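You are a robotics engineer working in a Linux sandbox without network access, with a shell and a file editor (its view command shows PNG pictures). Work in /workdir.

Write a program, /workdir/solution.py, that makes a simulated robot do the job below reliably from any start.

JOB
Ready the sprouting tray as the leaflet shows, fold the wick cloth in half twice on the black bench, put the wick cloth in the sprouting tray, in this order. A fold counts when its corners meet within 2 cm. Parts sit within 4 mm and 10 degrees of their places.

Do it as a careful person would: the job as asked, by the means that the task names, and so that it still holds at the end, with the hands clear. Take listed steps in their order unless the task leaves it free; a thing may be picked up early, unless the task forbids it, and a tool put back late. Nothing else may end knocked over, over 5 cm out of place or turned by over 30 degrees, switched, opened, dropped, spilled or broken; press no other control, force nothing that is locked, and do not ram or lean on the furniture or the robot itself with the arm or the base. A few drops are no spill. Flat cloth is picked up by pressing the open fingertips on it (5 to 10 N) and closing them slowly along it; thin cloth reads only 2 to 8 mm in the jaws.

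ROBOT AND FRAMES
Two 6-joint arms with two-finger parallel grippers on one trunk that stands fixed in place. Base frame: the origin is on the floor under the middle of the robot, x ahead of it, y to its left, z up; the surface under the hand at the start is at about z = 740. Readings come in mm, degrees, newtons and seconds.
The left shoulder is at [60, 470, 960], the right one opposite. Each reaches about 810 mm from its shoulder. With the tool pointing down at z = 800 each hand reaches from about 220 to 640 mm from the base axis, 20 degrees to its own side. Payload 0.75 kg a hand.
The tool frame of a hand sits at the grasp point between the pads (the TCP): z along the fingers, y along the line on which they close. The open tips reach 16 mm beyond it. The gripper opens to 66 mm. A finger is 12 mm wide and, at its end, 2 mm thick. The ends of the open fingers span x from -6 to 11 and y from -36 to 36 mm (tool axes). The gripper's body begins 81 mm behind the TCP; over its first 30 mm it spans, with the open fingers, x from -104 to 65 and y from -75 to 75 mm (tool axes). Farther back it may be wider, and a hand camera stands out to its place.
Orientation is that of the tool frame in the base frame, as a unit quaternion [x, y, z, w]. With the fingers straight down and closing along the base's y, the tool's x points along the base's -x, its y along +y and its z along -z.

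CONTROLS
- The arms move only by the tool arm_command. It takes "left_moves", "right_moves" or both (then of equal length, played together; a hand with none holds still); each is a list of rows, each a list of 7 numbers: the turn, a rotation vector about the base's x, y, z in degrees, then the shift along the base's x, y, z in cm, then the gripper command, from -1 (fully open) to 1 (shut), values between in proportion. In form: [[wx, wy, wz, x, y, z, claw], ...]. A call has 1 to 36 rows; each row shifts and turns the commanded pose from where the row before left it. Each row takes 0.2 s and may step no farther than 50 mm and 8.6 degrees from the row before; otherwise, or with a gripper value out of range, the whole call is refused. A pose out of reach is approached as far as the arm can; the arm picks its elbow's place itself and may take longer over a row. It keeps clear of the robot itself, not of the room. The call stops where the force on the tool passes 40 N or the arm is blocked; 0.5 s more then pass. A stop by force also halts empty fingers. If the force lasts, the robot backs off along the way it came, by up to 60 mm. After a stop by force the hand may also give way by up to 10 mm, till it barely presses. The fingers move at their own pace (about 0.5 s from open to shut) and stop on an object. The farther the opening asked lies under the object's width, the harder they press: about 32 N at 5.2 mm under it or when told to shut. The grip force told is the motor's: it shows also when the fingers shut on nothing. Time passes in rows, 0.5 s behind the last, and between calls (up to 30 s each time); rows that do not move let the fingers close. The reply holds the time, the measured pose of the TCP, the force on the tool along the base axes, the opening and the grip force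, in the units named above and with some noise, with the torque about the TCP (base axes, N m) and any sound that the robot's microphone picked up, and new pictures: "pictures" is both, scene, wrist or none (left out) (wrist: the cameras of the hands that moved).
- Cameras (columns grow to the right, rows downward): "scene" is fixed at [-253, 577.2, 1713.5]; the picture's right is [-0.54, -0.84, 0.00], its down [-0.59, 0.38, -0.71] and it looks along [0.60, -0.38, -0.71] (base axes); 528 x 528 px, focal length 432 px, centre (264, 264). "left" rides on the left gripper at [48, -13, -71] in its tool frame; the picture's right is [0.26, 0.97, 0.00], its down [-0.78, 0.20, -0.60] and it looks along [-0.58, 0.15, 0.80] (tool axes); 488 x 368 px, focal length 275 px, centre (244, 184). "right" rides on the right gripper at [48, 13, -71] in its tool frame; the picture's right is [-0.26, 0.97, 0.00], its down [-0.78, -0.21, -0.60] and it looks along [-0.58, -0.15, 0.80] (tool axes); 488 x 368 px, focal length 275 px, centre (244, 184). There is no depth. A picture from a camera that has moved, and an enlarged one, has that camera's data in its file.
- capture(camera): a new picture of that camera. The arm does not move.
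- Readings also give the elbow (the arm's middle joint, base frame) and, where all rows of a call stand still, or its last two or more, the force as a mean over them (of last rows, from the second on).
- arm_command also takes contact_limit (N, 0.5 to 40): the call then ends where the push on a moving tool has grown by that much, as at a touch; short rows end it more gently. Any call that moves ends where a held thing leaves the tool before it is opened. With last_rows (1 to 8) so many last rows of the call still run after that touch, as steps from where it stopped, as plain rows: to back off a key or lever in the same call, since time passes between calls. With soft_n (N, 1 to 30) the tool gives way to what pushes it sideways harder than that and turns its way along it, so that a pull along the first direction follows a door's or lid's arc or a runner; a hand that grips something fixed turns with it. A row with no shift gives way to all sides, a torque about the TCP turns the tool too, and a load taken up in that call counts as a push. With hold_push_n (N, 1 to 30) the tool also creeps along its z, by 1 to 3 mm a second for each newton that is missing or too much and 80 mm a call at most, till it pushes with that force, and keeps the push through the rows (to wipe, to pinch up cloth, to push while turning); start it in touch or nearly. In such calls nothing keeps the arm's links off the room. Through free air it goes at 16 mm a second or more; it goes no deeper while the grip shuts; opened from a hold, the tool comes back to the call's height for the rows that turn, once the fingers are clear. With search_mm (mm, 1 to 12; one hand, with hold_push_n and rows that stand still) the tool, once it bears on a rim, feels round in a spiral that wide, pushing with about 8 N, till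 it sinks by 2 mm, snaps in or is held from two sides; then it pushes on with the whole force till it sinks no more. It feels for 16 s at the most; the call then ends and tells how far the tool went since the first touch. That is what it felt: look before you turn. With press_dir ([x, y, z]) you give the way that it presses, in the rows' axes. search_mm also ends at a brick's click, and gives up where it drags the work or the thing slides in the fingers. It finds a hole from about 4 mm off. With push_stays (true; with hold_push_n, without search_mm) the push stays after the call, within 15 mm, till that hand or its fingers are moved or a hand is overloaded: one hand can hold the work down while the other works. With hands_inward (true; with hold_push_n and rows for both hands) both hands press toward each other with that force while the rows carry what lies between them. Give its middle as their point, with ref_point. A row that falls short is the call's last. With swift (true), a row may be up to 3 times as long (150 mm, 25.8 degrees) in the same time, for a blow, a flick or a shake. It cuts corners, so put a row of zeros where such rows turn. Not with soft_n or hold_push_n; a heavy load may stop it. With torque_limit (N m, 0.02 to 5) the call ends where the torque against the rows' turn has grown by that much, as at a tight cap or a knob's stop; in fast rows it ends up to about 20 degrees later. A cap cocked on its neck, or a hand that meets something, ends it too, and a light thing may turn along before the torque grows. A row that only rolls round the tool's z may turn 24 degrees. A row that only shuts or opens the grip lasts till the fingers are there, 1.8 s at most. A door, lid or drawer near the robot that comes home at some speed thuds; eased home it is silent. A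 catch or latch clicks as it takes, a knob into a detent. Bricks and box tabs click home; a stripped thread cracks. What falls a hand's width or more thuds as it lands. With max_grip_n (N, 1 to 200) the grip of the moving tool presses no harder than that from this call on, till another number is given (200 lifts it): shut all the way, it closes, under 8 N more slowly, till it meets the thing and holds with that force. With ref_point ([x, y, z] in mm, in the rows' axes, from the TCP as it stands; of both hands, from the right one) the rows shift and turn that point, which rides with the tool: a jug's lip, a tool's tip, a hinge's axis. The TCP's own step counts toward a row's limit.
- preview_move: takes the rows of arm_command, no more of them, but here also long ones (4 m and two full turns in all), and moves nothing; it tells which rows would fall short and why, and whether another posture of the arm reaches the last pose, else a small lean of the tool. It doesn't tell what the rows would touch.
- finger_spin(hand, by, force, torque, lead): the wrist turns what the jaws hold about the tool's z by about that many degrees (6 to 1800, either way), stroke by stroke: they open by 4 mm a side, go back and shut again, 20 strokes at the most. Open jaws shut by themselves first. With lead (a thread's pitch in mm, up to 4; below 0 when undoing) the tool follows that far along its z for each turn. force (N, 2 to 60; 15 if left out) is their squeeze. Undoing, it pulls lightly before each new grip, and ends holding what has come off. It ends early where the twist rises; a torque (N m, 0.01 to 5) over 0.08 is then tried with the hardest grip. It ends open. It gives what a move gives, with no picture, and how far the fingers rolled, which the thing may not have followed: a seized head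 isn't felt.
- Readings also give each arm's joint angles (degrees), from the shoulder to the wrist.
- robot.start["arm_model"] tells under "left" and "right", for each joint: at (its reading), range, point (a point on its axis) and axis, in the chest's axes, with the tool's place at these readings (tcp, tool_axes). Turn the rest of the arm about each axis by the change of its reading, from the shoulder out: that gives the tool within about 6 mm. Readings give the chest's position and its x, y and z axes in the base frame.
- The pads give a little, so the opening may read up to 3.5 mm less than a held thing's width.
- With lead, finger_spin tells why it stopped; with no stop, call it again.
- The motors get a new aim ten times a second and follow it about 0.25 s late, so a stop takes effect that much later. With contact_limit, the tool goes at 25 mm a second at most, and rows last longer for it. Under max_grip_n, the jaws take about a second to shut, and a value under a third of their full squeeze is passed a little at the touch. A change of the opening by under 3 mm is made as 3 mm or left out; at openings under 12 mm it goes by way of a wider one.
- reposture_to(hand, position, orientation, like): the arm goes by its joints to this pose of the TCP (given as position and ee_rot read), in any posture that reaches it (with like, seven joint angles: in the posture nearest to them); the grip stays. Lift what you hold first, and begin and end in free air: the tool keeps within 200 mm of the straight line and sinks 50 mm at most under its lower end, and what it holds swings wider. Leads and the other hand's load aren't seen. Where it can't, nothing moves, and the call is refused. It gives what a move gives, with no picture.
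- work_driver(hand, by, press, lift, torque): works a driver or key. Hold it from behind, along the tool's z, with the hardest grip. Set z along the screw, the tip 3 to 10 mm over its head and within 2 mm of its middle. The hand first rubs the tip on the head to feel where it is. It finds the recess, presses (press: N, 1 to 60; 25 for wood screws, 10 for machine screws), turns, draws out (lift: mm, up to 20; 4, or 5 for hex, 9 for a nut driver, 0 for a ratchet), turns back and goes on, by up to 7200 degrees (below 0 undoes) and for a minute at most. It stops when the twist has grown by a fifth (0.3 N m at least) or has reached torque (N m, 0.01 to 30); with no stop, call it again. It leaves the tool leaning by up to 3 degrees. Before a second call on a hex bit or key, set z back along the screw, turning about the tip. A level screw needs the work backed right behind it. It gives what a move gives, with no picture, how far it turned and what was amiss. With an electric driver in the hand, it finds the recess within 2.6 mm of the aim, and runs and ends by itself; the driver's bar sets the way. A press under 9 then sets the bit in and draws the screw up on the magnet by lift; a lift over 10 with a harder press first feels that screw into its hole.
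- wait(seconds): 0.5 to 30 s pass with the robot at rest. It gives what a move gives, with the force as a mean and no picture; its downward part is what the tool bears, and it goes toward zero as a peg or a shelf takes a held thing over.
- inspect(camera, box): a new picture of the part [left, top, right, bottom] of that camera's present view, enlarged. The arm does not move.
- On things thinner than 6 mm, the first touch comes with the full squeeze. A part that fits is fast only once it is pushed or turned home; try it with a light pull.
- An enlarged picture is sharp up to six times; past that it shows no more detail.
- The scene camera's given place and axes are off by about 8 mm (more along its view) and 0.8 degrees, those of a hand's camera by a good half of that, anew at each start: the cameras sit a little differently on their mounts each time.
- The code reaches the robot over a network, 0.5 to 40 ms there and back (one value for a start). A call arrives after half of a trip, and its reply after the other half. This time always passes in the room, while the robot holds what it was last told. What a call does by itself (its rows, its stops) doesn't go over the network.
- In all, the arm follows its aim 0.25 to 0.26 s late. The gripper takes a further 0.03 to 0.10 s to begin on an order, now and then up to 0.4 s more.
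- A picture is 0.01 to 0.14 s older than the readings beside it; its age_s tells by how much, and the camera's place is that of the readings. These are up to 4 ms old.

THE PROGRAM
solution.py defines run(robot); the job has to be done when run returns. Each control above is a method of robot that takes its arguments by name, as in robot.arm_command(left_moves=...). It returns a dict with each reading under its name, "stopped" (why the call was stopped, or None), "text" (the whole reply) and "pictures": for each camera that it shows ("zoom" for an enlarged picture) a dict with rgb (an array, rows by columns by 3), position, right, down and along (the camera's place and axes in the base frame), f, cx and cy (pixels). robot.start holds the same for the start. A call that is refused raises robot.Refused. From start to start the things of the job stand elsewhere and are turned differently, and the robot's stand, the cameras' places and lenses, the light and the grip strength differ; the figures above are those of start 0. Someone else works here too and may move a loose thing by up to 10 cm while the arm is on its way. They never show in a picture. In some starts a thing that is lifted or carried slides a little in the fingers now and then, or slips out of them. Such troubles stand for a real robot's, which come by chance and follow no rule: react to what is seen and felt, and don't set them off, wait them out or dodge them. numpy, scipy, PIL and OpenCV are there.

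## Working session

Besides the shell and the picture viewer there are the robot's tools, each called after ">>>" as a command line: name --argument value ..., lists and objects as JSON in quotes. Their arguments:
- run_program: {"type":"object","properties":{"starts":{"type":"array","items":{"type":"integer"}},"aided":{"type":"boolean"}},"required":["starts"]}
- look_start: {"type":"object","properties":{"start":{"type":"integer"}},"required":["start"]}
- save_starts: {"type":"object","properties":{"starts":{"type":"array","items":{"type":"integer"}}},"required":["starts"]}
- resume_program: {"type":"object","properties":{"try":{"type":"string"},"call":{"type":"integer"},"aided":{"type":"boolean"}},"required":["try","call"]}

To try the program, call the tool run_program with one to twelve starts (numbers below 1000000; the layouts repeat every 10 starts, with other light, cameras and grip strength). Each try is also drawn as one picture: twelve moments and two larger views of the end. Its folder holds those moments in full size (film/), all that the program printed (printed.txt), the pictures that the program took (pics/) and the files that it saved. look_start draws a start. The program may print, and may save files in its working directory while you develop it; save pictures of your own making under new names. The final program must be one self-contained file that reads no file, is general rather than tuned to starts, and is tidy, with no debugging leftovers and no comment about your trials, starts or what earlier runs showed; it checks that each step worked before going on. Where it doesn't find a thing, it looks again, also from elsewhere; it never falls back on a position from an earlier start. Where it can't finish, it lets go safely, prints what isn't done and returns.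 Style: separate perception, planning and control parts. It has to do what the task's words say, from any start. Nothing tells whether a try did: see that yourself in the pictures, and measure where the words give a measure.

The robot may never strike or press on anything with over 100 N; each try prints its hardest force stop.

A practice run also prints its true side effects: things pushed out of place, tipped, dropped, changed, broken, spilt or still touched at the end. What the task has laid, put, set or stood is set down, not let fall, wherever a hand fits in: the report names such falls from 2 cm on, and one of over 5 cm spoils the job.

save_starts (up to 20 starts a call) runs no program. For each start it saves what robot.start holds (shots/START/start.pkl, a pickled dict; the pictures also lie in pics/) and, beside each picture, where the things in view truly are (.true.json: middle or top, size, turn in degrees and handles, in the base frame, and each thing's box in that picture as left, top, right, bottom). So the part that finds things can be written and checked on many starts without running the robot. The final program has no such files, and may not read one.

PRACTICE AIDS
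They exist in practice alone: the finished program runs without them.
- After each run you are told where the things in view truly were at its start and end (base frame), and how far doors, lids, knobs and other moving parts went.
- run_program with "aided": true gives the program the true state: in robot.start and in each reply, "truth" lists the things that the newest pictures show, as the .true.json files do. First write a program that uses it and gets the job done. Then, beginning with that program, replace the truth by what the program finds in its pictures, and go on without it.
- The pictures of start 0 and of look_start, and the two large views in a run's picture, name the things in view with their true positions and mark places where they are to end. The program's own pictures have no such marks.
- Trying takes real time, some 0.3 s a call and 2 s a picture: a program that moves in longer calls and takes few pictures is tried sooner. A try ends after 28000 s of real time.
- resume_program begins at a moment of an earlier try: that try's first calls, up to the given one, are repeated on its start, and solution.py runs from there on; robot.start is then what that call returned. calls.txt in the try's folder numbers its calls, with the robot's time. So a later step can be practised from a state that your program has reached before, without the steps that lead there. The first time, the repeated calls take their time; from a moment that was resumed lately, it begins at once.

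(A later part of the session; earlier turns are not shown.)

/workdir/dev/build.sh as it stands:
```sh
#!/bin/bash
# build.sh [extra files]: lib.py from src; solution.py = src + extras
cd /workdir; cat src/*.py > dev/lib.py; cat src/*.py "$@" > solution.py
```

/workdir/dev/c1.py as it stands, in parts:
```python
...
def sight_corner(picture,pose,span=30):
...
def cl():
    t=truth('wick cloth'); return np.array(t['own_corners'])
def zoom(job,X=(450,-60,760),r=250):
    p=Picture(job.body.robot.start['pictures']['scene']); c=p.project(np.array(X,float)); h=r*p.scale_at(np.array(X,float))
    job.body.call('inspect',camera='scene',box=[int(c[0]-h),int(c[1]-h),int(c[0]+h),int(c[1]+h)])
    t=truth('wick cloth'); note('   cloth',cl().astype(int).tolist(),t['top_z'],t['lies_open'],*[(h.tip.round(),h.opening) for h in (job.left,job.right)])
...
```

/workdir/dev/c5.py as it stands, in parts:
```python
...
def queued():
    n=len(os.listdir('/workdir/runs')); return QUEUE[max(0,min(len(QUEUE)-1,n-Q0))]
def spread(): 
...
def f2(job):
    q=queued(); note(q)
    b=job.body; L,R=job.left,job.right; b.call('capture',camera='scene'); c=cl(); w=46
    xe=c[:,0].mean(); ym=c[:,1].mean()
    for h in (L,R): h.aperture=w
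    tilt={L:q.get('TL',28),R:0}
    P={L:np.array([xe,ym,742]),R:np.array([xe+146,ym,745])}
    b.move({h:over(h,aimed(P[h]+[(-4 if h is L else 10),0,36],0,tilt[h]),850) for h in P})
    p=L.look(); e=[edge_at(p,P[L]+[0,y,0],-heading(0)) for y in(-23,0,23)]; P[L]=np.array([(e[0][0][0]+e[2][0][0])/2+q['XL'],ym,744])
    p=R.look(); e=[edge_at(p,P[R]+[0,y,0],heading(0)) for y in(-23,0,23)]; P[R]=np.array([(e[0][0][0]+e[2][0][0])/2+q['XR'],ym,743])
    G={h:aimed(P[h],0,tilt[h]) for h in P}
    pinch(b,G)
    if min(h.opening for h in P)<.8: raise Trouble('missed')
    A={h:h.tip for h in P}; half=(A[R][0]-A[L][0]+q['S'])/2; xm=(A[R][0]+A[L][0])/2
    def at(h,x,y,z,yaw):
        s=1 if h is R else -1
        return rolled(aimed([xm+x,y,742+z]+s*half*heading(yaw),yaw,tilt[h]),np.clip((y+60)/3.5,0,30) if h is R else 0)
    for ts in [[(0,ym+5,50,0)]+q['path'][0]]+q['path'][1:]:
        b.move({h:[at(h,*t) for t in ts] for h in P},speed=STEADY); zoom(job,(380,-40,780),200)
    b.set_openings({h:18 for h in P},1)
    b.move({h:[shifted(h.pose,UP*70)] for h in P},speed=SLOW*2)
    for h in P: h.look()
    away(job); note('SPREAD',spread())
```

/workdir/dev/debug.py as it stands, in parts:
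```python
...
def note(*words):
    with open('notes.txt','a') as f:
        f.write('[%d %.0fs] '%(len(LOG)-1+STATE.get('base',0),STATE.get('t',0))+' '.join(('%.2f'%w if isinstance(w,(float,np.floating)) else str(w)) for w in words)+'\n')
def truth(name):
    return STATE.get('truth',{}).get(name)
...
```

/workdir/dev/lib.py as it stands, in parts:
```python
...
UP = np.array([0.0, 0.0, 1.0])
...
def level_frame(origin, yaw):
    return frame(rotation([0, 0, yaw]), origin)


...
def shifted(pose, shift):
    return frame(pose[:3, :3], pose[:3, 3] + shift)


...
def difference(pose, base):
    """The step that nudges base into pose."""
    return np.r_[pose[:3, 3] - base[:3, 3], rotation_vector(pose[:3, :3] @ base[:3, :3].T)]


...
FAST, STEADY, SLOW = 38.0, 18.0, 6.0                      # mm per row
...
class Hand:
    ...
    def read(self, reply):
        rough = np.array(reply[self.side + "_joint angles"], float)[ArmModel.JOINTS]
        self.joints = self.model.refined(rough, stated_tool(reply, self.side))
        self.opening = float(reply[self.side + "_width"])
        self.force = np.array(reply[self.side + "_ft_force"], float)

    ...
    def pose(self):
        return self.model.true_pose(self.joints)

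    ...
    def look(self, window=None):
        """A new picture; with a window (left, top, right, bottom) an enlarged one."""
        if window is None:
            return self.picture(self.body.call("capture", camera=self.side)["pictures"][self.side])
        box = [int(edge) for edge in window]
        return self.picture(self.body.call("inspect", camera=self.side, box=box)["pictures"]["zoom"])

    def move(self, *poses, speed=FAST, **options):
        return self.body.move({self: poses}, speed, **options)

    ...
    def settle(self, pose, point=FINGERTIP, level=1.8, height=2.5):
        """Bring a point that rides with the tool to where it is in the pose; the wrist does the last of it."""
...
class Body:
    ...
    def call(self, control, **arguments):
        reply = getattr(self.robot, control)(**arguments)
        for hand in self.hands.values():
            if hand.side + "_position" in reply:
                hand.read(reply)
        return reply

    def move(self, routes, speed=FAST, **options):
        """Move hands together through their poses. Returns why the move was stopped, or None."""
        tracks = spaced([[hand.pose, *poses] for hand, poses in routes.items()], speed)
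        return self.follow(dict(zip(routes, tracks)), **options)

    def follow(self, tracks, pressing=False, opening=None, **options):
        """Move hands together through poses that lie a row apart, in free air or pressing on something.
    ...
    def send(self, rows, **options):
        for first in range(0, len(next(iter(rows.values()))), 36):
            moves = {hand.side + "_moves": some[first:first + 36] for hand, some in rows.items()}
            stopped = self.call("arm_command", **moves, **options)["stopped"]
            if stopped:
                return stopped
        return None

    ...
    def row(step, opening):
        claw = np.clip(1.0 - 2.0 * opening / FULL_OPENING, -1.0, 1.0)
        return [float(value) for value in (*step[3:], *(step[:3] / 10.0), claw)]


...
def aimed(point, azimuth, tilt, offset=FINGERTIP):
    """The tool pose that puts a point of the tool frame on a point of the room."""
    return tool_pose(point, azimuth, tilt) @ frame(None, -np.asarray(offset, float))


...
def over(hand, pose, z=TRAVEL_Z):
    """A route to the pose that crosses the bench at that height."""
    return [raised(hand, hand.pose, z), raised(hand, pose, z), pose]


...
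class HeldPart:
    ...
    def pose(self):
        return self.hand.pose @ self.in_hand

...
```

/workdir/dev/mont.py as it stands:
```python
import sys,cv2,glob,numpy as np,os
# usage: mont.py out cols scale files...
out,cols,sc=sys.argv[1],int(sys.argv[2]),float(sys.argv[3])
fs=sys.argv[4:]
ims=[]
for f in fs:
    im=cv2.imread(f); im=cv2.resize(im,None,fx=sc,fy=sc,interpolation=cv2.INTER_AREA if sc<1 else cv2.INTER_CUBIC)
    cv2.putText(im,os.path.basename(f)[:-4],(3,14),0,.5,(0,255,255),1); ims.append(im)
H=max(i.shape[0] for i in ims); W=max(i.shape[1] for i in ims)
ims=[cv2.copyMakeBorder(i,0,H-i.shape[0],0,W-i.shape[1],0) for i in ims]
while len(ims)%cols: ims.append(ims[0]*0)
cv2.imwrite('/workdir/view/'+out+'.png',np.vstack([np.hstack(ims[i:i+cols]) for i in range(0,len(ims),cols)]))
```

View /workdir/view/a.png

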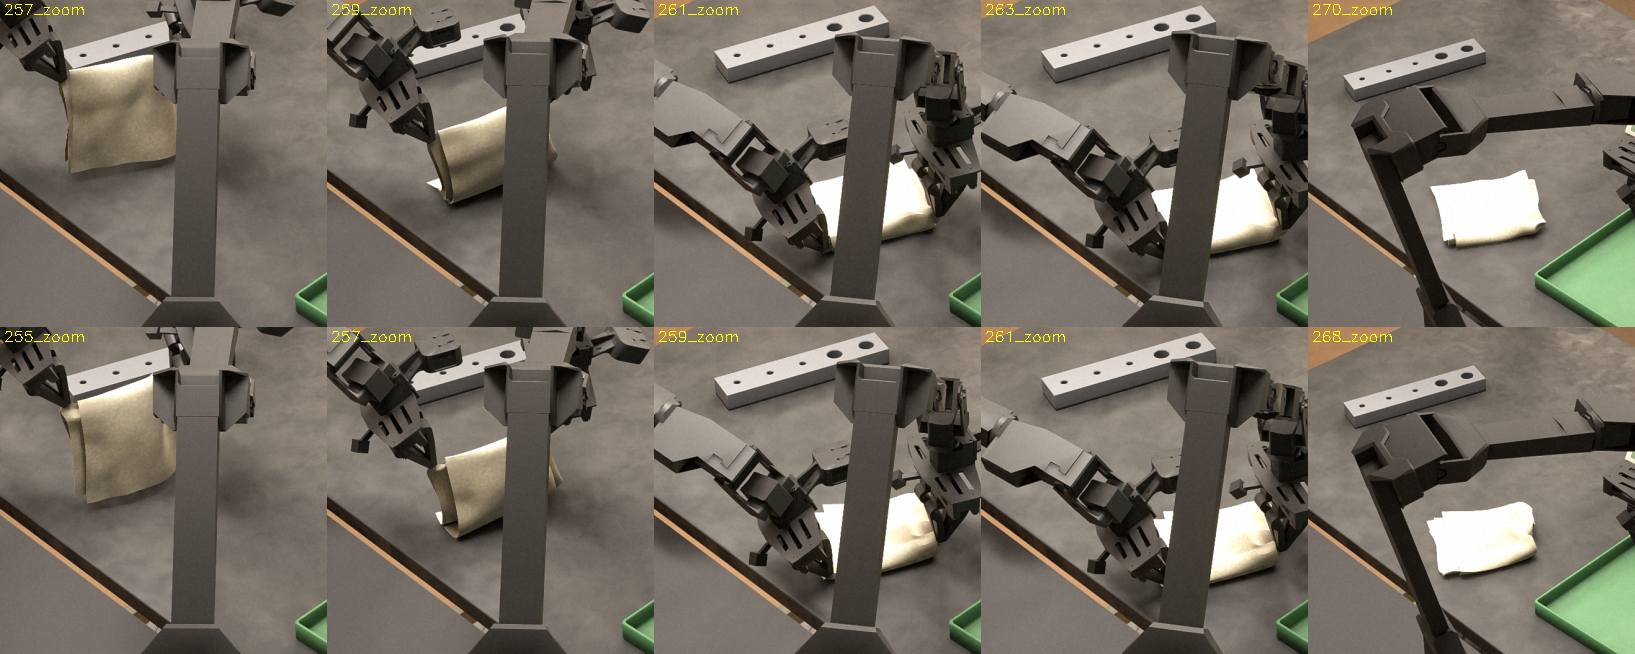

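```bash
cd /workdir; for r in runs/0{23..35}_*; do echo "--- $r: $(tail -2 $r/solution.py | tr '\n' ' ' | cut -c1-260)"; grep -v "corner\|== \|pressed\|closing" $r/notes.txt | sed 's/array//g' | cut -c1-150 | head -9; done
```

```text
--- runs/023_start3: RESUME=('021_start3','fold1') PLAN=['one']; W2=60; DX=-65; AZ=0; TILT=0; PUSH=8 
[201 0s]    cloth [[424, 88, 741], [426, -215, 741], [436, -219, 741], [427, 84, 741]] 755.00
[206 274s] down [ 1.7  0.   0.8  0.4 -0.4 -0.5] [-5.3 -6.   2.4]
[209 279s] closed right [ 0.7 -1.6 -3.   0.1  0.2 -0.2] 8.40 [-3.6 -3.   8.1]
[210 280s] closed 8.40
[211 280s]    cloth [[425, 66, 741], [427, -196, 741], [437, -195, 741], [429, 57, 741]] 780.00 0.45 (([330., 544., 990.]), 17.6) (([361., -67., 742.]
[213 282s]    cloth [[413, 64, 741], [428, -198, 741], [457, -163, 741], [423, 40, 741]] 811.00 0.41 (([330., 544., 990.]), 17.6) (([363., -66., 789.]
[216 284s]    cloth [[376, 61, 741], [373, -132, 741], [433, 12, 772], [407, 7, 762]] 914.00 0.19 (([330., 544., 990.]), 17.6) (([360., -22., 892.]), 
[219 287s]    cloth [[356, 58, 741], [367, -137, 741], [439, -56, 741], [412, -31, 747]] 841.00 0.24 (([330., 544., 990.]), 17.6) (([ 359., -117.,  82
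[222 289s]    cloth [[339, 20, 741], [368, -161, 741], [438, -81, 741], [411, -70, 745]] 782.00 0.29 (([330., 544., 990.]), 17.6) (([ 360., -200.,  75
--- runs/024_start3: RESUME=('021_start3','fold1') PLAN=['ends']; WS=(44,60); PS=(8,3.5); DXS=(55,55); IN=14 
[201 0s]    cloth [[424, 88, 741], [426, -215, 741], [436, -219, 741], [427, 84, 741]] 755.00
[219 293s] closed 3.60 8.40
[220 293s]    cloth [[403, 88, 741], [403, -213, 741], [406, -217, 742], [404, 84, 741]] 763.00
[222 296s] lifted 2.00 [368.3  62.3 784.4]
[223 296s] lifted 8.00 [ 369.7 -189.2  787.3]
[224 296s]    cloth [[377, 83, 746], [425, -209, 741], [381, -219, 748], [391, 75, 753]] 800.00
--- runs/025_start3: RESUME=('021_start3','fold1') PLAN=['f2']; W2=46; TL=40; TR=0; XL=-122; XR=-18; YH=40; STRETCH=0 
[201 0s]    cloth [[424, 88, 741], [426, -215, 741], [436, -219, 741], [427, 84, 741]] 755.00
[206 276s] down [ 0.4  0.3  1.1  0.2 -0.2 -0.3] [ 0.5 -4.2  5.1]
[206 276s] down [ 2.  -0.5 -1.5  0.1 -0.1 -0.2] [-0.6 -0.4  2.8]
[209 284s] closed left [-1.3  4.6  0.9 -0.9  2.3  2. ] 5.20 [ 1.8  1.  16.7]
[210 284s] closed right [-0.7 -0.3 -1.8  0.1 -0.   0.2] 4.80 [ 0.9  0.3 13.5]
[212 286s]    cloth [[426, 68, 741], [420, -199, 741], [430, -199, 741], [434, 54, 741]] 770.00 0.42 (([301., -61., 745.]), 5.2) (([406., -66., 742.])
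[214 287s]    cloth [[425, 66, 741], [413, -192, 741], [434, -177, 741], [438, 41, 741]] 805.00 0.41 (([303., -58., 790.]), 1.6) (([409., -55., 789.])
[218 290s]    cloth [[377, 60, 741], [266, -40, 741], [423, 29, 748], [418, 31, 760]] 900.00 0.15 (([302.,  37., 891.]), 1.6) (([407.,  41., 886.]), 1
[222 293s]    cloth [[377, 62, 741], [264, -39, 734], [425, 9, 741], [417, 6, 742]] 828.00 0.25 (([300., -47., 810.]), 1.6) (([404., -50., 813.]), 1.6
--- runs/026_start3: RESUME=('021_start3','fold1') PLAN=['ends2']; WS=(46,46); PS=(6,6); GS=(5,11); DXS=(55,55); IN=22 
[201 0s]    cloth [[424, 88, 741], [426, -215, 741], [436, -219, 741], [427, 84, 741]] 755.00
[205 274s] half [(14.0, 1.2), (14.4, 1.7)] [369.9  62.  741.8] [ 373.3 -191.7  741.9]
[206 276s] shut [(1.6, 27.0), (14.4, 1.7)] [369.6  61.5 741.8] [ 373.3 -191.7  741.9]
[207 278s] shut [(2.4, 6.1), (2.8, 11.1)] [370.   61.3 741.9] [ 373.6 -191.3  742. ]
[208 279s] waited [(2.4, 6.5), (2.8, 11.4)] [370.   61.4 741.9] [ 373.6 -191.3  742. ]
[211 280s] lift [(2.4, 7.0), (2.8, 11.5)] [370.6  60.1 743.9] [ 374.  -190.5  745.4]
[212 281s] lift [(2.4, 6.5), (2.8, 11.1)] [371.   58.8 748.5] [ 373.8 -190.1  749.1]
[213 282s] lift [(2.4, 7.1), (2.8, 11.3)] [369.7  55.2 760.7] [ 374.4 -186.2  761.4]
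[214 284s] lift [(2.4, 6.7), (2.8, 11.1)] [370.9  51.7 783.8] [ 376.8 -184.3  785.4]
--- runs/027_start3: PLAN=['ends3']; Q0=29 QUEUE=[(8,[(55,22,46,12,200),(55,30,46,12,200)]),(8,[(61,30,46,12,11),(64,22,46,12,11)]),(16,[(55,22,44,18,11),(50,26,44,18,200)]),(16,[(49,26,46,8,11),(58,26,46,8,200)])] 
[201 0s]    cloth [[424, 88, 741], [426, -215, 741], [436, -219, 741], [427, 84, 741]] 755.00
[201 0s] 29 8 [(55, 22, 46, 12, 200), (55, 30, 46, 12, 200)]
--- runs/028_start3: PLAN=['ends3']; Q0=29 QUEUE=[(8,[(55,22,46,12,200),(55,30,46,12,200)]),(8,[(61,30,46,12,11),(64,22,46,12,11)]),(16,[(55,22,44,18,11),(50,26,44,18,200)]),(16,[(49,26,46,8,11),(58,26,46,8,200)])] 
[201 0s]    cloth [[424, 88, 741], [426, -215, 741], [436, -219, 741], [427, 84, 741]] 755.00
[201 0s] 30 8 [(61, 30, 46, 12, 11), (64, 22, 46, 12, 11)]
--- runs/029_start3: PLAN=['ends3']; Q0=29 QUEUE=[(8,[(55,22,46,12,200),(55,30,46,12,200)]),(8,[(61,30,46,12,11),(64,22,46,12,11)]),(16,[(55,22,44,18,11),(50,26,44,18,200)]),(16,[(49,26,46,8,11),(58,26,46,8,200)])] 
[201 0s]    cloth [[424, 88, 741], [426, -215, 741], [436, -219, 741], [427, 84, 741]] 755.00
[201 0s] 31 16 [(55, 22, 44, 18, 11), (50, 26, 44, 18, 200)]
--- runs/030_start3: PLAN=['ends3']; Q0=29 QUEUE=[(8,[(55,22,46,12,200),(55,30,46,12,200)]),(8,[(61,30,46,12,11),(64,22,46,12,11)]),(16,[(55,22,44,18,11),(50,26,44,18,200)]),(16,[(49,26,46,8,11),(58,26,46,8,200)])] 
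[201 0s]    cloth [[424, 88, 741], [426, -215, 741], [436, -219, 741], [427, 84, 741]] 755.00
[201 0s] 32 16 [(49, 26, 46, 8, 11), (58, 26, 46, 8, 200)]
--- runs/031_start3: PLAN=['ends3']; Q0=33 QUEUE=[(8,[(55,22,46,8,200),(55,30,46,8,200)]),(16,[(61,30,46,8,11),(64,22,46,8,11)]),(16,[(49,26,42,8,11),(50,26,42,8,200)])] 
[201 0s]    cloth [[424, 88, 741], [426, -215, 741], [436, -219, 741], [427, 84, 741]] 755.00
[201 0s] 33 8 [(55, 22, 46, 8, 200), (55, 30, 46, 8, 200)]
[205 275s] half [(12.4, 2.2, 11.5), (12.4, 3.5, 12.5)] [368.2  61.6 741.7] [ 375.2 -184.6  741.7]
[207 286s] shut [(2.4, 5.0, 12.4), (4.4, 5.8, 12.9)] [369.5  61.4 741.8] [ 375.7 -183.7  741.6]
[208 286s]    cloth [[423, 86, 741], [419, -215, 741], [412, -218, 741], [406, 82, 742]] 758.00
[209 289s] lift [(2.4, 5.0, -3.8), (1.6, 33.2, -4.9)] [373.2  57.8 783.3] [ 376.1 -181.4  782.9]
[212 289s]    cloth [[427, 87, 741], [425, -214, 741], [398, -216, 746], [379, 77, 742]] 797.00
--- runs/032_start3: PLAN=['ends3']; Q0=33 QUEUE=[(8,[(55,22,46,8,200),(55,30,46,8,200)]),(16,[(61,30,46,8,11),(64,22,46,8,11)]),(16,[(49,26,42,8,11),(50,26,42,8,200)])] 
[201 0s]    cloth [[424, 88, 741], [426, -215, 741], [436, -219, 741], [427, 84, 741]] 755.00
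[201 0s] 34 16 [(61, 30, 46, 8, 11), (64, 22, 46, 8, 11)]
[205 277s] half [(14.4, 1.6, 12.4), (12.8, 2.7, 11.4)] [360.5  51.6 741.5] [ 366.5 -189.5  741.8]
[207 281s] shut [(2.0, 10.4, 13.6), (2.8, 10.5, 12.1)] [359.6  50.5 741.7] [ 366.7 -189.3  741.9]
[208 281s]    cloth [[429, 83, 741], [409, -218, 741], [405, -223, 743], [410, 78, 742]] 779.00
[209 283s] lift [(2.0, 10.6, -4.7), (2.8, 10.6, -4.2)] [365.5  48.4 781.3] [ 368.7 -188.1  784.1]
[212 283s]    cloth [[435, 79, 741], [395, -218, 741], [392, -222, 754], [400, 76, 742]] 802.00
--- runs/033_start3: PLAN=['ends3']; Q0=33 QUEUE=[(8,[(55,22,46,8,200),(55,30,46,8,200)]),(16,[(61,30,46,8,11),(64,22,46,8,11)]),(16,[(49,26,42,8,11),(50,26,42,8,200)])] 
[201 0s]    cloth [[424, 88, 741], [426, -215, 741], [436, -219, 741], [427, 84, 741]] 755.00
[201 0s] 35 16 [(49, 26, 42, 8, 11), (50, 26, 42, 8, 200)]
[205 287s] half [(12.4, 2.2, 12.1), (14.4, 2.4, 11.1)] [373.1  56.1 741.6] [ 380.1 -185.3  741.8]
[207 294s] shut [(2.4, 10.3, 12.4), (4.0, 4.6, 11.2)] [372.8  55.3 741.8] [ 380.3 -184.5  741.6]
[208 294s]    cloth [[428, 84, 741], [413, -215, 741], [415, -204, 757], [409, 78, 742]] 761.00
[209 297s] lift [(2.0, 10.3, -4.0), (1.6, 33.1, -4.3)] [379.2  53.3 781.5] [ 382.3 -184.4  783.5]
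[212 297s]    cloth [[442, 72, 741], [406, -226, 753], [417, -220, 759], [391, 76, 741]] 801.00
--- runs/034_start3: RESUME=('014_start3','return') PLAN=['fold1','peek']; W1=46 
[170 0s]    cloth [[322, 93, 741], [333, -206, 741], [637, -202, 741], [626, 100, 741]] 743.00 1.00 (([537., 255., 865.]), 65.6) (([ 387., -398.,  999
[181 252s] closed left [ 3.   1.4 -0.2  0.3 -0.8 -0.2] 1.60 [-3.3  2.1  9.9]
[182 252s] closed right [-1.5  1.3 -1.3 -0.2  0.1 -0.2] 2.80 [ 0.3 -0.1 14.6]
[183 252s]    cloth [[345, 98, 741], [352, -205, 741], [618, -202, 741], [607, 100, 741]] 755.00 0.92 (([478.,  87., 742.]), 1.6) (([ 486., -195.,  74
[185 257s]    cloth [[290, 101, 765], [283, -202, 766], [286, -206, 765], [293, 96, 768]] 915.00 0.10 (([287.,  84., 902.]), 1.6) (([ 290., -196.,  90
[187 260s]    cloth [[299, 104, 741], [288, -197, 742], [292, -201, 741], [307, 100, 741]] 826.00 0.28 (([363.,  88., 815.]), 1.6) (([ 363., -195.,  8
[189 262s]    cloth [[310, 101, 741], [310, -202, 742], [312, -205, 741], [317, 97, 741]] 761.00 0.50 (([446.,  87., 748.]), 1.6) (([ 445., -196.,  74
[195 270s]    cloth [[310, 100, 741], [310, -203, 742], [312, -206, 741], [316, 96, 741]] 752.00 0.53 (([330., 548., 997.]), 17.6) (([ 328., -546.,  9
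[200 279s]    cloth [[310, 100, 741], [310, -203, 742], [312, -206, 741], [316, 96, 741]] 752.00 0.53 (([326., 544., 991.]), 66.0) (([ 328., -550.,  9
--- runs/035_start3: RESUME=('034_start3','peek') PLAN=['fold2']; W2=46; TL=28; XL=13; XR=-8; YH=40; STRETCH=0 
[203 284s] [(([310. , -76.2, 742. ]), np.float32(-0.08689284)), (([308. , -53.2, 742. ]), np.float32(-0.08377407)), (([308.5, -30.2, 742. ]), np.float
[204 284s] [(([456.5, -76.2, 745. ]), np.float32(-0.10584147)), (([456.5, -53.2, 745. ]), np.float32(-0.09195012)), (([457. , -30.2, 745. ]), np.float
[211 296s] closed left [ 2.3  2.1 -0.2 -1.1  1.5  1.8] 4.40 [ 1.8 -0.7 11.9]
[212 296s] closed right [-4.6 -0.3 -1.5 -0.3  0.5  0. ] 7.60 [-1.5 -0.2  9.4]
[213 296s]    cloth [[311, 86, 741], [318, -195, 742], [318, -195, 741], [312, 75, 741]] 767.00 0.46 (([324., -51., 744.]), 4.4) (([444., -54., 742.])
[215 299s]    cloth [[320, 66, 742], [325, -167, 742], [324, -174, 741], [321, 69, 741]] 809.00 0.41 (([324., -48., 788.]), 1.6) (([446., -50., 789.])
[219 302s]    cloth [[345, 85, 756], [332, 29, 754], [319, 37, 752], [333, 88, 759]] 909.00 0.15 (([327.,  57., 900.]), 1.6) (([442.,  22., 890.]), 1.
[223 305s]    cloth [[365, 63, 742], [358, -10, 741], [341, 5, 741], [352, 67, 741]] 840.00 0.19 (([326., -17., 812.]), 1.6) (([438., -62., 822.]), 1.
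[227 308s]    cloth [[385, 21, 741], [371, -53, 741], [356, -37, 741], [369, 21, 742]] 777.00 0.24 (([ 328., -102.,  752.]), 1.6) (([ 441., -143.,  75
```

```bash
cd /workdir; sed -i "s/n=len(os.listdir('\/workdir\/runs')); return/n=int(max(os.listdir('\/workdir\/runs'))[:3]); return/" dev/c5.py; cat >> dev/c5.py <<'E'
def tcl(job):
    job.body.call('capture',camera='scene'); c=cl(); note('   cloth',c.astype(int).tolist(),truth('wick cloth')['top_z']); return c
def scoop(job):
    q=queued(); note(q); b=job.body; L,R=job.left,job.right; c=tcl(job); Z=(100,0,388,217)
    P=dict(zip((L,R),q))   # outside, inset, width, push
    C={L:np.array([min(c[0][0],c[3][0]),min(c[0][1],c[3][1]),742.]),R:np.array([min(c[1][0],c[2][0]),max(c[1][1],c[2][1]),742.])}; sg={L:1,R:-1}
    def grip(h): return aimed(C[h]+[P[h][2]/2-P[h][0],-sg[h]*P[h][1],-0.5],-90*sg[h],0)
    for h in P: h.aperture=P[h][2]
    b.move({h:over(h,shifted(grip(h),[0,sg[h]*25,50]),860) for h in P})
    for h in P:
        s=sight_corner(h.look(),level_frame(C[h],-45*sg[h]),12); note('corner',s.pose[:3,3],s.matched); C[h]=s.pose[:3,3]
    G={h:grip(h) for h in P}
    b.move({h:[shifted(G[h],UP*12)] for h in G},speed=SLOW)
    for h in G: h.settle(shifted(G[h],UP*10),level=1.5,height=4)
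    b.move({h:[G[h]] for h in G},speed=SLOW)
    for h in G: h.load=-P[h][3]
    b.follow({h:[h.pose]*2 for h in G},pressing=True)
    for h in G: note('pressed',difference(h.pose,G[h]),h.force); h.look(Z)
    for k in (.5,0):
        ws={h:np.linspace(h.aperture,14+k*(P[h][2]-14),4)[1:] for h in G}
        b.send({h:[b.row(np.zeros(6),x) for x in list(ws[h])+[0]*(k==0)] for h in G})
        for h in G: h.aperture=ws[h][-1]*(k>0); h.look(Z); note('closing',h.side,h.opening,difference(h.pose,G[h]),h.force)
    tcl(job)
    for h in G: h.load=0
    b.move({h:[shifted(h.pose,[5,sg[h]*-5,45])] for h in G},speed=SLOW)
    for h in G: h.look(Z); note('lifted',h.opening,h.tip)
    tcl(job)
E
cat > dev/cfg.py <<'E'
RESUME=('034_start3','peek'); PLAN=['scoop']; Q0=39
QUEUE=[[(6,14,46,8),(6,14,62,8)],[(6,22,62,8),(6,22,46,8)]]
E
dev/build.sh dev/debug.py dev/c1.py dev/c2.py dev/c5.py dev/cfg.py
```

```text
(no output)
```

>>> resume_program --try "034_start3" --call 200 --aided true

```text
start 3: the program ran to its end; ended at 311 s after 22 calls; force stops 0; side effects: wick cloth is still touched; picture: runs/039_start3/film.png
truly, at the start (base frame, mm): sprouting tray middle [488.0, -394.0, 753.0], turned -87.0 degrees; drip feeder middle [664.0, 218.0, 789.0], turned -105.0 degrees; dial thermometer middle [479.0, 269.0, 769.0], turned -105.0 degrees; name stake middle [571.0, 244.0, 774.0], turned -105.0 degrees; moisture meter middle [525.0, 256.0, 769.0], turned -105.0 degrees; drip feeder middle [618.0, 231.0, 789.0], turned -105.0 degrees; wick cloth middle [486.0, -56.0, 740.0], its own corners [[325.0, 97.0, 741.0], [333.0, -206.0, 741.0], [637.0, -203.0, 741.0], [629.0, 99.0, 741.0]], 100% lying open; black bench top [615.0, -95.0, 740.0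], turned -90.0 degrees; sprouting tray top [466.0, -395.0, 744.0], turned -87.0 degrees
truly, at the end (base frame, mm): sprouting tray middle [486.0, -394.0, 753.0], turned -87.0 degrees; drip feeder middle [591.0, -296.0, 789.0], turned -86.0 degrees; dial thermometer middle [593.0, -342.0, 769.0], turned -86.0 degrees; name stake middle [596.0, -388.0, 774.0], turned -87.0 degrees; moisture meter middle [598.0, -434.0, 769.0], turned -88.0 degrees; drip feeder middle [601.0, -479.0, 789.0], turned -87.0 degrees; wick cloth middle [372.0, -58.0, 754.0], its own corners [[338.0, 93.0, 784.0], [339.0, -190.0, 793.0], [339.0, -197.0, 785.0], [304.0, 89.0, 741.0]], 46% lying open; black bench top [615.0, -95.0, 740.0], turned -90.0 degrees; sprouting tray top [465.0, -395.0, 744.0], turned -87.0 degrees; socket block middle [570.0, 246.0, 753.0], turned -105.0 degrees
```

>>> resume_program --try "034_start3" --call 200 --aided true

```text
start 3: the program ran to its end; ended at 310 s after 22 calls; force stops 0; side effects: wick cloth is still touched; picture: runs/040_start3/film.png
truly, at the start (base frame, mm): sprouting tray middle [488.0, -394.0, 753.0], turned -87.0 degrees; drip feeder middle [664.0, 218.0, 789.0], turned -105.0 degrees; dial thermometer middle [479.0, 269.0, 769.0], turned -105.0 degrees; name stake middle [571.0, 244.0, 774.0], turned -105.0 degrees; moisture meter middle [525.0, 256.0, 769.0], turned -105.0 degrees; drip feeder middle [618.0, 231.0, 789.0], turned -105.0 degrees; wick cloth middle [486.0, -56.0, 740.0], its own corners [[325.0, 97.0, 741.0], [333.0, -206.0, 741.0], [637.0, -203.0, 741.0], [629.0, 99.0, 741.0]], 100% lying open; black bench top [615.0, -95.0, 740.0], turned -90.0 degrees; sprouting tray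 top [466.0, -395.0, 744.0], turned -87.0 degrees
truly, at the end (base frame, mm): sprouting tray middle [486.0, -394.0, 753.0], turned -87.0 degrees; drip feeder middle [591.0, -296.0, 789.0], turned -86.0 degrees; dial thermometer middle [593.0, -342.0, 769.0], turned -86.0 degrees; name stake middle [596.0, -388.0, 774.0], turned -87.0 degrees; moisture meter middle [598.0, -434.0, 769.0], turned -88.0 degrees; drip feeder middle [601.0, -479.0, 789.0], turned -87.0 degrees; wick cloth middle [367.0, -52.0, 757.0], its own corners [[343.0, 93.0, 782.0], [331.0, -193.0, 785.0], [295.0, -197.0, 741.0], [345.0, 85.0, 791.0]], 43% lying open; black bench top [615.0, -95.0, 740.0], turned -90.0 degrees; sprouting tray top [465.0, -395.0, 744.0], turned -87.0 degrees; socket block middle [570.0, 246.0, 753.0], turned -105.0 degrees
```

```bash
cd /workdir; for r in 039 040; do echo; cut -c1-170 runs/${r}_start3/notes.txt | sed 's/array//g'; cat runs/${r}_start3/printed.txt; done; python3 dev/mont.py a 8 0.46 $(ls runs/039_start3/pics/*zoom.png | tail -8) $(ls runs/040_start3/pics/*zoom.png | tail -8)
```

```text
[200 0s] == scoop
[200 0s] [(6, 14, 46, 8), (6, 14, 62, 8)]
[201 0s]    cloth [[310, 100, 741], [310, -203, 742], [312, -206, 741], [316, 96, 741]] 752.00
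[203 283s] corner [318.4 102.7 742. ] 24
[204 283s] corner [ 310.3 -203.1  742. ] 32
[209 290s] pressed [ 0.8 -1.8  0.2 -0.4 -0.2  0.2] [-1.   0.1 10. ]
[210 290s] pressed [ 0.7 -0.9  0.2  0.1 -0.   0.2] [-2.  -3.7 11.5]
[213 301s] closing left 29.60 [ 2.8 -2.2  0.4 -0.5 -0.1  0.4] [ 0.8 -1.  11. ]
[214 301s] closing right 36.40 [ 1.5 -0.1  0.4  0.1 -0.1  0.4] [-0.4 -1.6  9.5]
[216 308s] closing left 4.80 [ 2.1 -2.   0.5 -0.3 -0.   0.3] [-1.1  2.8 10. ]
[217 308s] closing right 3.20 [-0.4  1.1  0.2  0.1  0.2  0.5] [-1.1 -0.5 10.3]
[218 308s]    cloth [[332, 98, 741], [334, -195, 748], [333, -202, 741], [307, 94, 742]] 762.00
[220 311s] lifted 1.60 [341.7  81.8 785.4]
[221 311s] lifted 2.80 [ 339.7 -182.9  785.8]
[222 311s]    cloth [[338, 93, 784], [339, -190, 793], [339, -197, 785], [304, 89, 741]] 807.00
[222 311s] == done scoop 

[200 0s] == scoop
[200 0s] [(6, 22, 62, 8), (6, 22, 46, 8)]
[201 0s]    cloth [[310, 100, 741], [310, -203, 742], [312, -206, 741], [316, 96, 741]] 752.00
[203 283s] corner [318.5 102.6 742. ] 24
[204 283s] corner [ 310.4 -203.1  742. ] 33
[209 290s] pressed [ 1.5 -1.6  0.4 -0.3 -0.3  0.2] [-1.8  1.9  9. ]
[210 290s] pressed [ 0.3 -0.5  0.4  0.   0.   0.5] [-1.1 -2.  11.6]
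[213 292s] closing left 38.40 [ 2.1 -1.3  0.1 -0.1 -0.2  0.1] [-3.1  4.1 10.1]
[214 292s] closing right 29.60 [0.3 0.2 0.3 0.1 0.  0.4] [ 0.3  0.2 12.1]
[216 308s] closing left 4.00 [ 1.8 -1.3  0.2 -0.1 -0.1  0.3] [-2.   2.5 10.9]
[217 308s] closing right 6.40 [-0.3  0.5  0.3 -0.   0.1  0.4] [-0.2  0.2 12.5]
[218 308s]    cloth [[340, 97, 742], [324, -199, 742], [299, -203, 741], [341, 89, 751]] 767.00
[220 310s] lifted 3.60 [348.7  75.8 782.1]
[221 310s] lifted 1.60 [ 331.6 -175.4  785.3]
[222 310s]    cloth [[343, 93, 782], [331, -193, 785], [295, -197, 741], [345, 85, 791]] 808.00
[222 310s] == done scoop 
```

View /workdir/view/a.png

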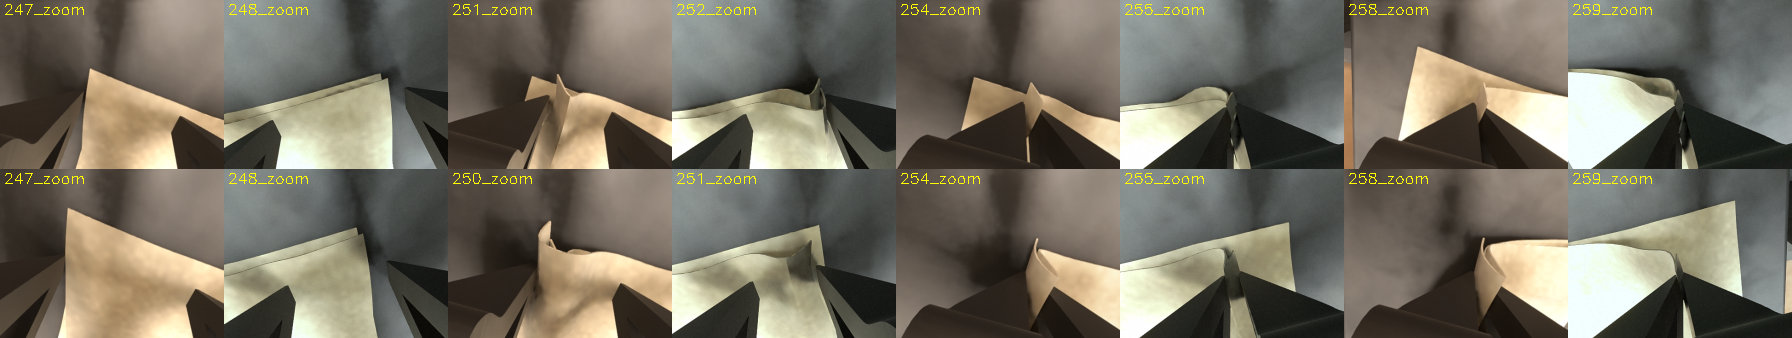

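```bash
cd /workdir; python3 - <<'E'
s=open('dev/c5.py').read()
s=s.replace("ym=c[:,1].mean()","ym=c[:,1].mean()+q.get('YO',0)",1)
s=s.replace("speed=STEADY); zoom(job,(380,-40,780),200)\n","speed=STEADY); zoom(job,(380,-40,780),200)\n        if ts[-1][2]>100:\n            for h in P: h.look()\n",1)
open('dev/c5.py','w').write(s)
E
cat > dev/cfg.py <<'E'
RESUME=('034_start3','peek'); PLAN=['f2']; Q0=41
PA=[[(0,-5,145,-10),(0,60,150,-20)],[(0,35,128,-20),(0,-20,108,-20),(0,-60,70,-20),(0,-115,20,-20),(0,-140,10,-20),(0,-160,10,-20)]]
QUEUE=[dict(XL=12.5,XR=0,S=8,YO=5,path=PA),dict(XL=12.5,XR=-2,S=12,YO=5,path=PA),dict(XL=14,XR=-2,S=12,YO=5,path=PA)]
E
dev/build.sh dev/debug.py dev/c1.py dev/c2.py dev/c5.py dev/cfg.py
cat > dev/rep.sh <<'E'
#!/bin/bash
# rep.sh n pictures scale: notes and last pictures of the newest n runs
cd /workdir; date; fs=""
for r in $(ls runs | tail -$1); do echo "--- $r"; grep -v "==" runs/$r/notes.txt | cut -c1-${4:-165} | sed 's/array//g'; cat runs/$r/printed.txt; fs="$fs $(ls runs/$r/pics/*.png | grep -v _scene | tail -$2)"; done
python3 dev/mont.py a $2 $3 $fs
E
chmod +x dev/rep.sh
```

```text
(no output)
```

>>> resume_program --try "034_start3" --call 200 --aided true

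```text
start 3: the program ran to its end; ended at 309 s after 24 calls; force stops 0; side effects: none; picture: runs/041_start3/film.png
truly, at the start (base frame, mm): sprouting tray middle [488.0, -394.0, 753.0], turned -87.0 degrees; drip feeder middle [664.0, 218.0, 789.0], turned -105.0 degrees; dial thermometer middle [479.0, 269.0, 769.0], turned -105.0 degrees; name stake middle [571.0, 244.0, 774.0], turned -105.0 degrees; moisture meter middle [525.0, 256.0, 769.0], turned -105.0 degrees; drip feeder middle [618.0, 231.0, 789.0], turned -105.0 degrees; wick cloth middle [486.0, -56.0, 740.0], its own corners [[325.0, 97.0, 741.0], [333.0, -206.0, 741.0], [637.0, -203.0, 741.0], [629.0, 99.0, 741.0]], 100% lying open; black bench top [615.0, -95.0, 740.0], turned -90.0 degrees; sprouting tray top [466.0, -395.0, 744.0], turned -87.0 degrees
truly, at the end (base frame, mm): sprouting tray middle [486.0, -394.0, 753.0], turned -87.0 degrees; name stake middle [596.0, -388.0, 774.0], turned -87.0 degrees; moisture meter middle [598.0, -434.0, 769.0], turned -88.0 degrees; drip feeder middle [601.0, -479.0, 789.0], turned -87.0 degrees; wick cloth middle [404.0, -118.0, 748.0], its own corners [[397.0, -24.0, 741.0], [345.0, -68.0, 741.0], [343.0, -28.0, 741.0], [380.0, -28.0, 741.0]], 27% lying open; black bench top [615.0, -95.0, 740.0], turned -90.0 degrees; sprouting tray top [465.0, -395.0, 744.0], turned -87.0 degrees
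```

>>> resume_program --try "034_start3" --call 200 --aided true

```text
start 3: the program ran to its end; ended at 320 s after 26 calls; force stops 0; side effects: none; picture: runs/042_start3/film.png
truly, at the start (base frame, mm): sprouting tray middle [488.0, -394.0, 753.0], turned -87.0 degrees; drip feeder middle [664.0, 218.0, 789.0], turned -105.0 degrees; dial thermometer middle [479.0, 269.0, 769.0], turned -105.0 degrees; name stake middle [571.0, 244.0, 774.0], turned -105.0 degrees; moisture meter middle [525.0, 256.0, 769.0], turned -105.0 degrees; drip feeder middle [618.0, 231.0, 789.0], turned -105.0 degrees; wick cloth middle [486.0, -56.0, 740.0], its own corners [[325.0, 97.0, 741.0], [333.0, -206.0, 741.0], [637.0, -203.0, 741.0], [629.0, 99.0, 741.0]], 100% lying open; black bench top [615.0, -95.0, 740.0], turned -90.0 degrees; sprouting tray top [466.0, -395.0, 744.0], turned -87.0 degrees
truly, at the end (base frame, mm): sprouting tray middle [486.0, -394.0, 753.0], turned -87.0 degrees; name stake middle [596.0, -388.0, 774.0], turned -87.0 degrees; moisture meter middle [598.0, -434.0, 769.0], turned -88.0 degrees; drip feeder middle [601.0, -479.0, 789.0], turned -87.0 degrees; wick cloth middle [410.0, -113.0, 745.0], its own corners [[404.0, -2.0, 741.0], [362.0, -36.0, 741.0], [368.0, -27.0, 741.0], [379.0, -11.0, 741.0]], 27% lying open; black bench top [615.0, -95.0, 740.0], turned -90.0 degrees; sprouting tray top [465.0, -395.0, 744.0], turned -87.0 degrees
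```

>>> resume_program --try "034_start3" --call 200 --aided true

```text
start 3: the program ran to its end; ended at 319 s after 25 calls; force stops 0; side effects: none; picture: runs/043_start3/film.png
truly, at the start (base frame, mm): sprouting tray middle [488.0, -394.0, 753.0], turned -87.0 degrees; drip feeder middle [664.0, 218.0, 789.0], turned -105.0 degrees; dial thermometer middle [479.0, 269.0, 769.0], turned -105.0 degrees; name stake middle [571.0, 244.0, 774.0], turned -105.0 degrees; moisture meter middle [525.0, 256.0, 769.0], turned -105.0 degrees; drip feeder middle [618.0, 231.0, 789.0], turned -105.0 degrees; wick cloth middle [486.0, -56.0, 740.0], its own corners [[325.0, 97.0, 741.0], [333.0, -206.0, 741.0], [637.0, -203.0, 741.0], [629.0, 99.0, 741.0]], 100% lying open; black bench top [615.0, -95.0, 740.0], turned -90.0 degrees; sprouting tray top [466.0, -395.0, 744.0], turned -87.0 degrees
truly, at the end (base frame, mm): sprouting tray middle [486.0, -394.0, 753.0], turned -87.0 degrees; name stake middle [596.0, -388.0, 774.0], turned -87.0 degrees; moisture meter middle [598.0, -434.0, 769.0], turned -88.0 degrees; drip feeder middle [601.0, -479.0, 789.0], turned -87.0 degrees; wick cloth middle [401.0, -122.0, 746.0], its own corners [[384.0, -10.0, 741.0], [346.0, -49.0, 741.0], [356.0, -32.0, 741.0], [379.0, -25.0, 741.0]], 28% lying open; black bench top [615.0, -95.0, 740.0], turned -90.0 degrees; sprouting tray top [465.0, -395.0, 744.0], turned -87.0 degrees
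```

```bash
cd /workdir; dev/rep.sh 3 7 0.53
```

```text
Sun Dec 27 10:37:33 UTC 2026
--- 041_start3
[200 0s] {'XL': 12.5, 'XR': 0, 'S': 8, 'YO': 5, 'path': [[(0, -5, 145, -10), (0, 60, 150, -20)], [(0, 35, 128, -20), (0, -20, 108, -20), (0, -60, 70, -20), (0, -115,
[207 288s] pressed [ 0.9  1.2  0.  -0.8  1.2  1.2] [ 0.2  2.  11.5]
[208 288s] pressed [-1.1 -2.3 -1.6 -0.3  0.2 -0.3] [-5.3 -7.3  9.7]
[210 291s]    stop: stopped in row 5 (right hand): the held thing left the tool; the commanded pose is now the measured one
[211 291s] closed left [ 1.1  1.3  0.  -1.   1.6  1.5] 12.00 [-0.1  1.7  0.8]
[212 291s] closed right [-3.5 -1.9 -1.5 -0.6  0.7 -0.1] 15.20 [-5.5 -4.3  0.7]
[214 295s]    cloth [[351, 86, 771], [308, 51, 773], [306, 70, 778], [340, 89, 779]] 922.00 0.10 (([331.,  71., 919.]), 1.6) (([464.,  43., 902.]), 2.0)
[218 300s]    cloth [[397, -24, 741], [345, -68, 741], [342, -30, 741], [379, -28, 742]] 779.00 0.27 (([ 326., -133.,  748.]), 1.6) (([ 449., -182.,  763.]
[224 309s]    cloth [[397, -24, 741], [345, -68, 741], [343, -28, 741], [380, -28, 741]] 776.00 0.27 (([328., 545., 999.]), 17.6) (([ 329., -546.,  994.]),
[224 309s] SPREAD 68.12
--- 042_start3
[200 0s] {'XL': 12.5, 'XR': -2, 'S': 12, 'YO': 5, 'path': [[(0, -5, 145, -10), (0, 60, 150, -20)], [(0, 35, 128, -20), (0, -20, 108, -20), (0, -60, 70, -20), (0, -11
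[209 290s] pressed [ 1.3  0.3 -0.  -0.8  1.2  1.4] [ 2.3 -4.1 11.5]
[210 290s] pressed [-1.6 -2.5 -1.5  0.1  0.   0.1] [8.7 7.6 9.5]
[213 302s] closed left [ 1.4  1.2 -0.4 -0.8  1.6  1.8] 4.40 [ 2.  -2.2 12.8]
[214 302s] closed right [-3.8 -3.  -1.7 -0.1  0.3  0.5] 5.20 [4.3 4.6 9.5]
[216 306s]    cloth [[350, 120, 758], [314, 68, 758], [309, 71, 758], [330, 119, 777]] 903.00 0.12 (([324.,  82., 895.]), 1.6) (([451.,  42., 886.]), 1.6)
[220 311s]    cloth [[403, -1, 741], [358, -35, 741], [364, -26, 741], [376, -10, 741]] 775.00 0.27 (([ 327., -129.,  745.]), 1.6) (([ 450., -180.,  760.])
[226 320s]    cloth [[404, -2, 741], [362, -36, 741], [368, -27, 741], [379, -11, 741]] 772.00 0.27 (([ 328.,  543., 1002.]), 17.6) (([ 328., -546.,  993.]
[226 320s] SPREAD 54.04
--- 043_start3
[200 0s] {'XL': 14, 'XR': -2, 'S': 12, 'YO': 5, 'path': [[(0, -5, 145, -10), (0, 60, 150, -20)], [(0, 35, 128, -20), (0, -20, 108, -20), (0, -60, 70, -20), (0, -115,
[208 289s] pressed [ 0.3  0.   0.1 -0.8  1.1  1.2] [ 0.8  0.5 12.6]
[209 289s] pressed [-1.2 -0.8 -1.8  0.  -0.1  0.2] [-4.7 -5.3  8.7]
[212 301s] closed left [ 1.   1.7 -0.5 -1.1  1.6  1.9] 2.00 [ 2.1 -1.  11.8]
[213 301s] closed right [-3.6  0.3 -1.9  0.   0.1  0.3] 2.40 [ 3.6  4.7 11. ]
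[215 305s]    cloth [[312, 83, 763], [297, 70, 777], [296, 72, 770], [315, 80, 774]] 912.00 0.09 (([324.,  81., 896.]), 2.0) (([449.,  42., 887.]), 2.4)
[219 310s]    cloth [[383, -10, 741], [345, -48, 741], [355, -31, 741], [378, -25, 741]] 776.00 0.27 (([ 330., -129.,  747.]), 2.0) (([ 451., -182.,  758.]
[225 319s]    cloth [[384, -10, 741], [346, -49, 741], [356, -32, 741], [379, -25, 741]] 775.00 0.28 (([ 328.,  544., 1002.]), 18.0) (([ 329., -548.,  995.
[225 319s] SPREAD 54.45
```

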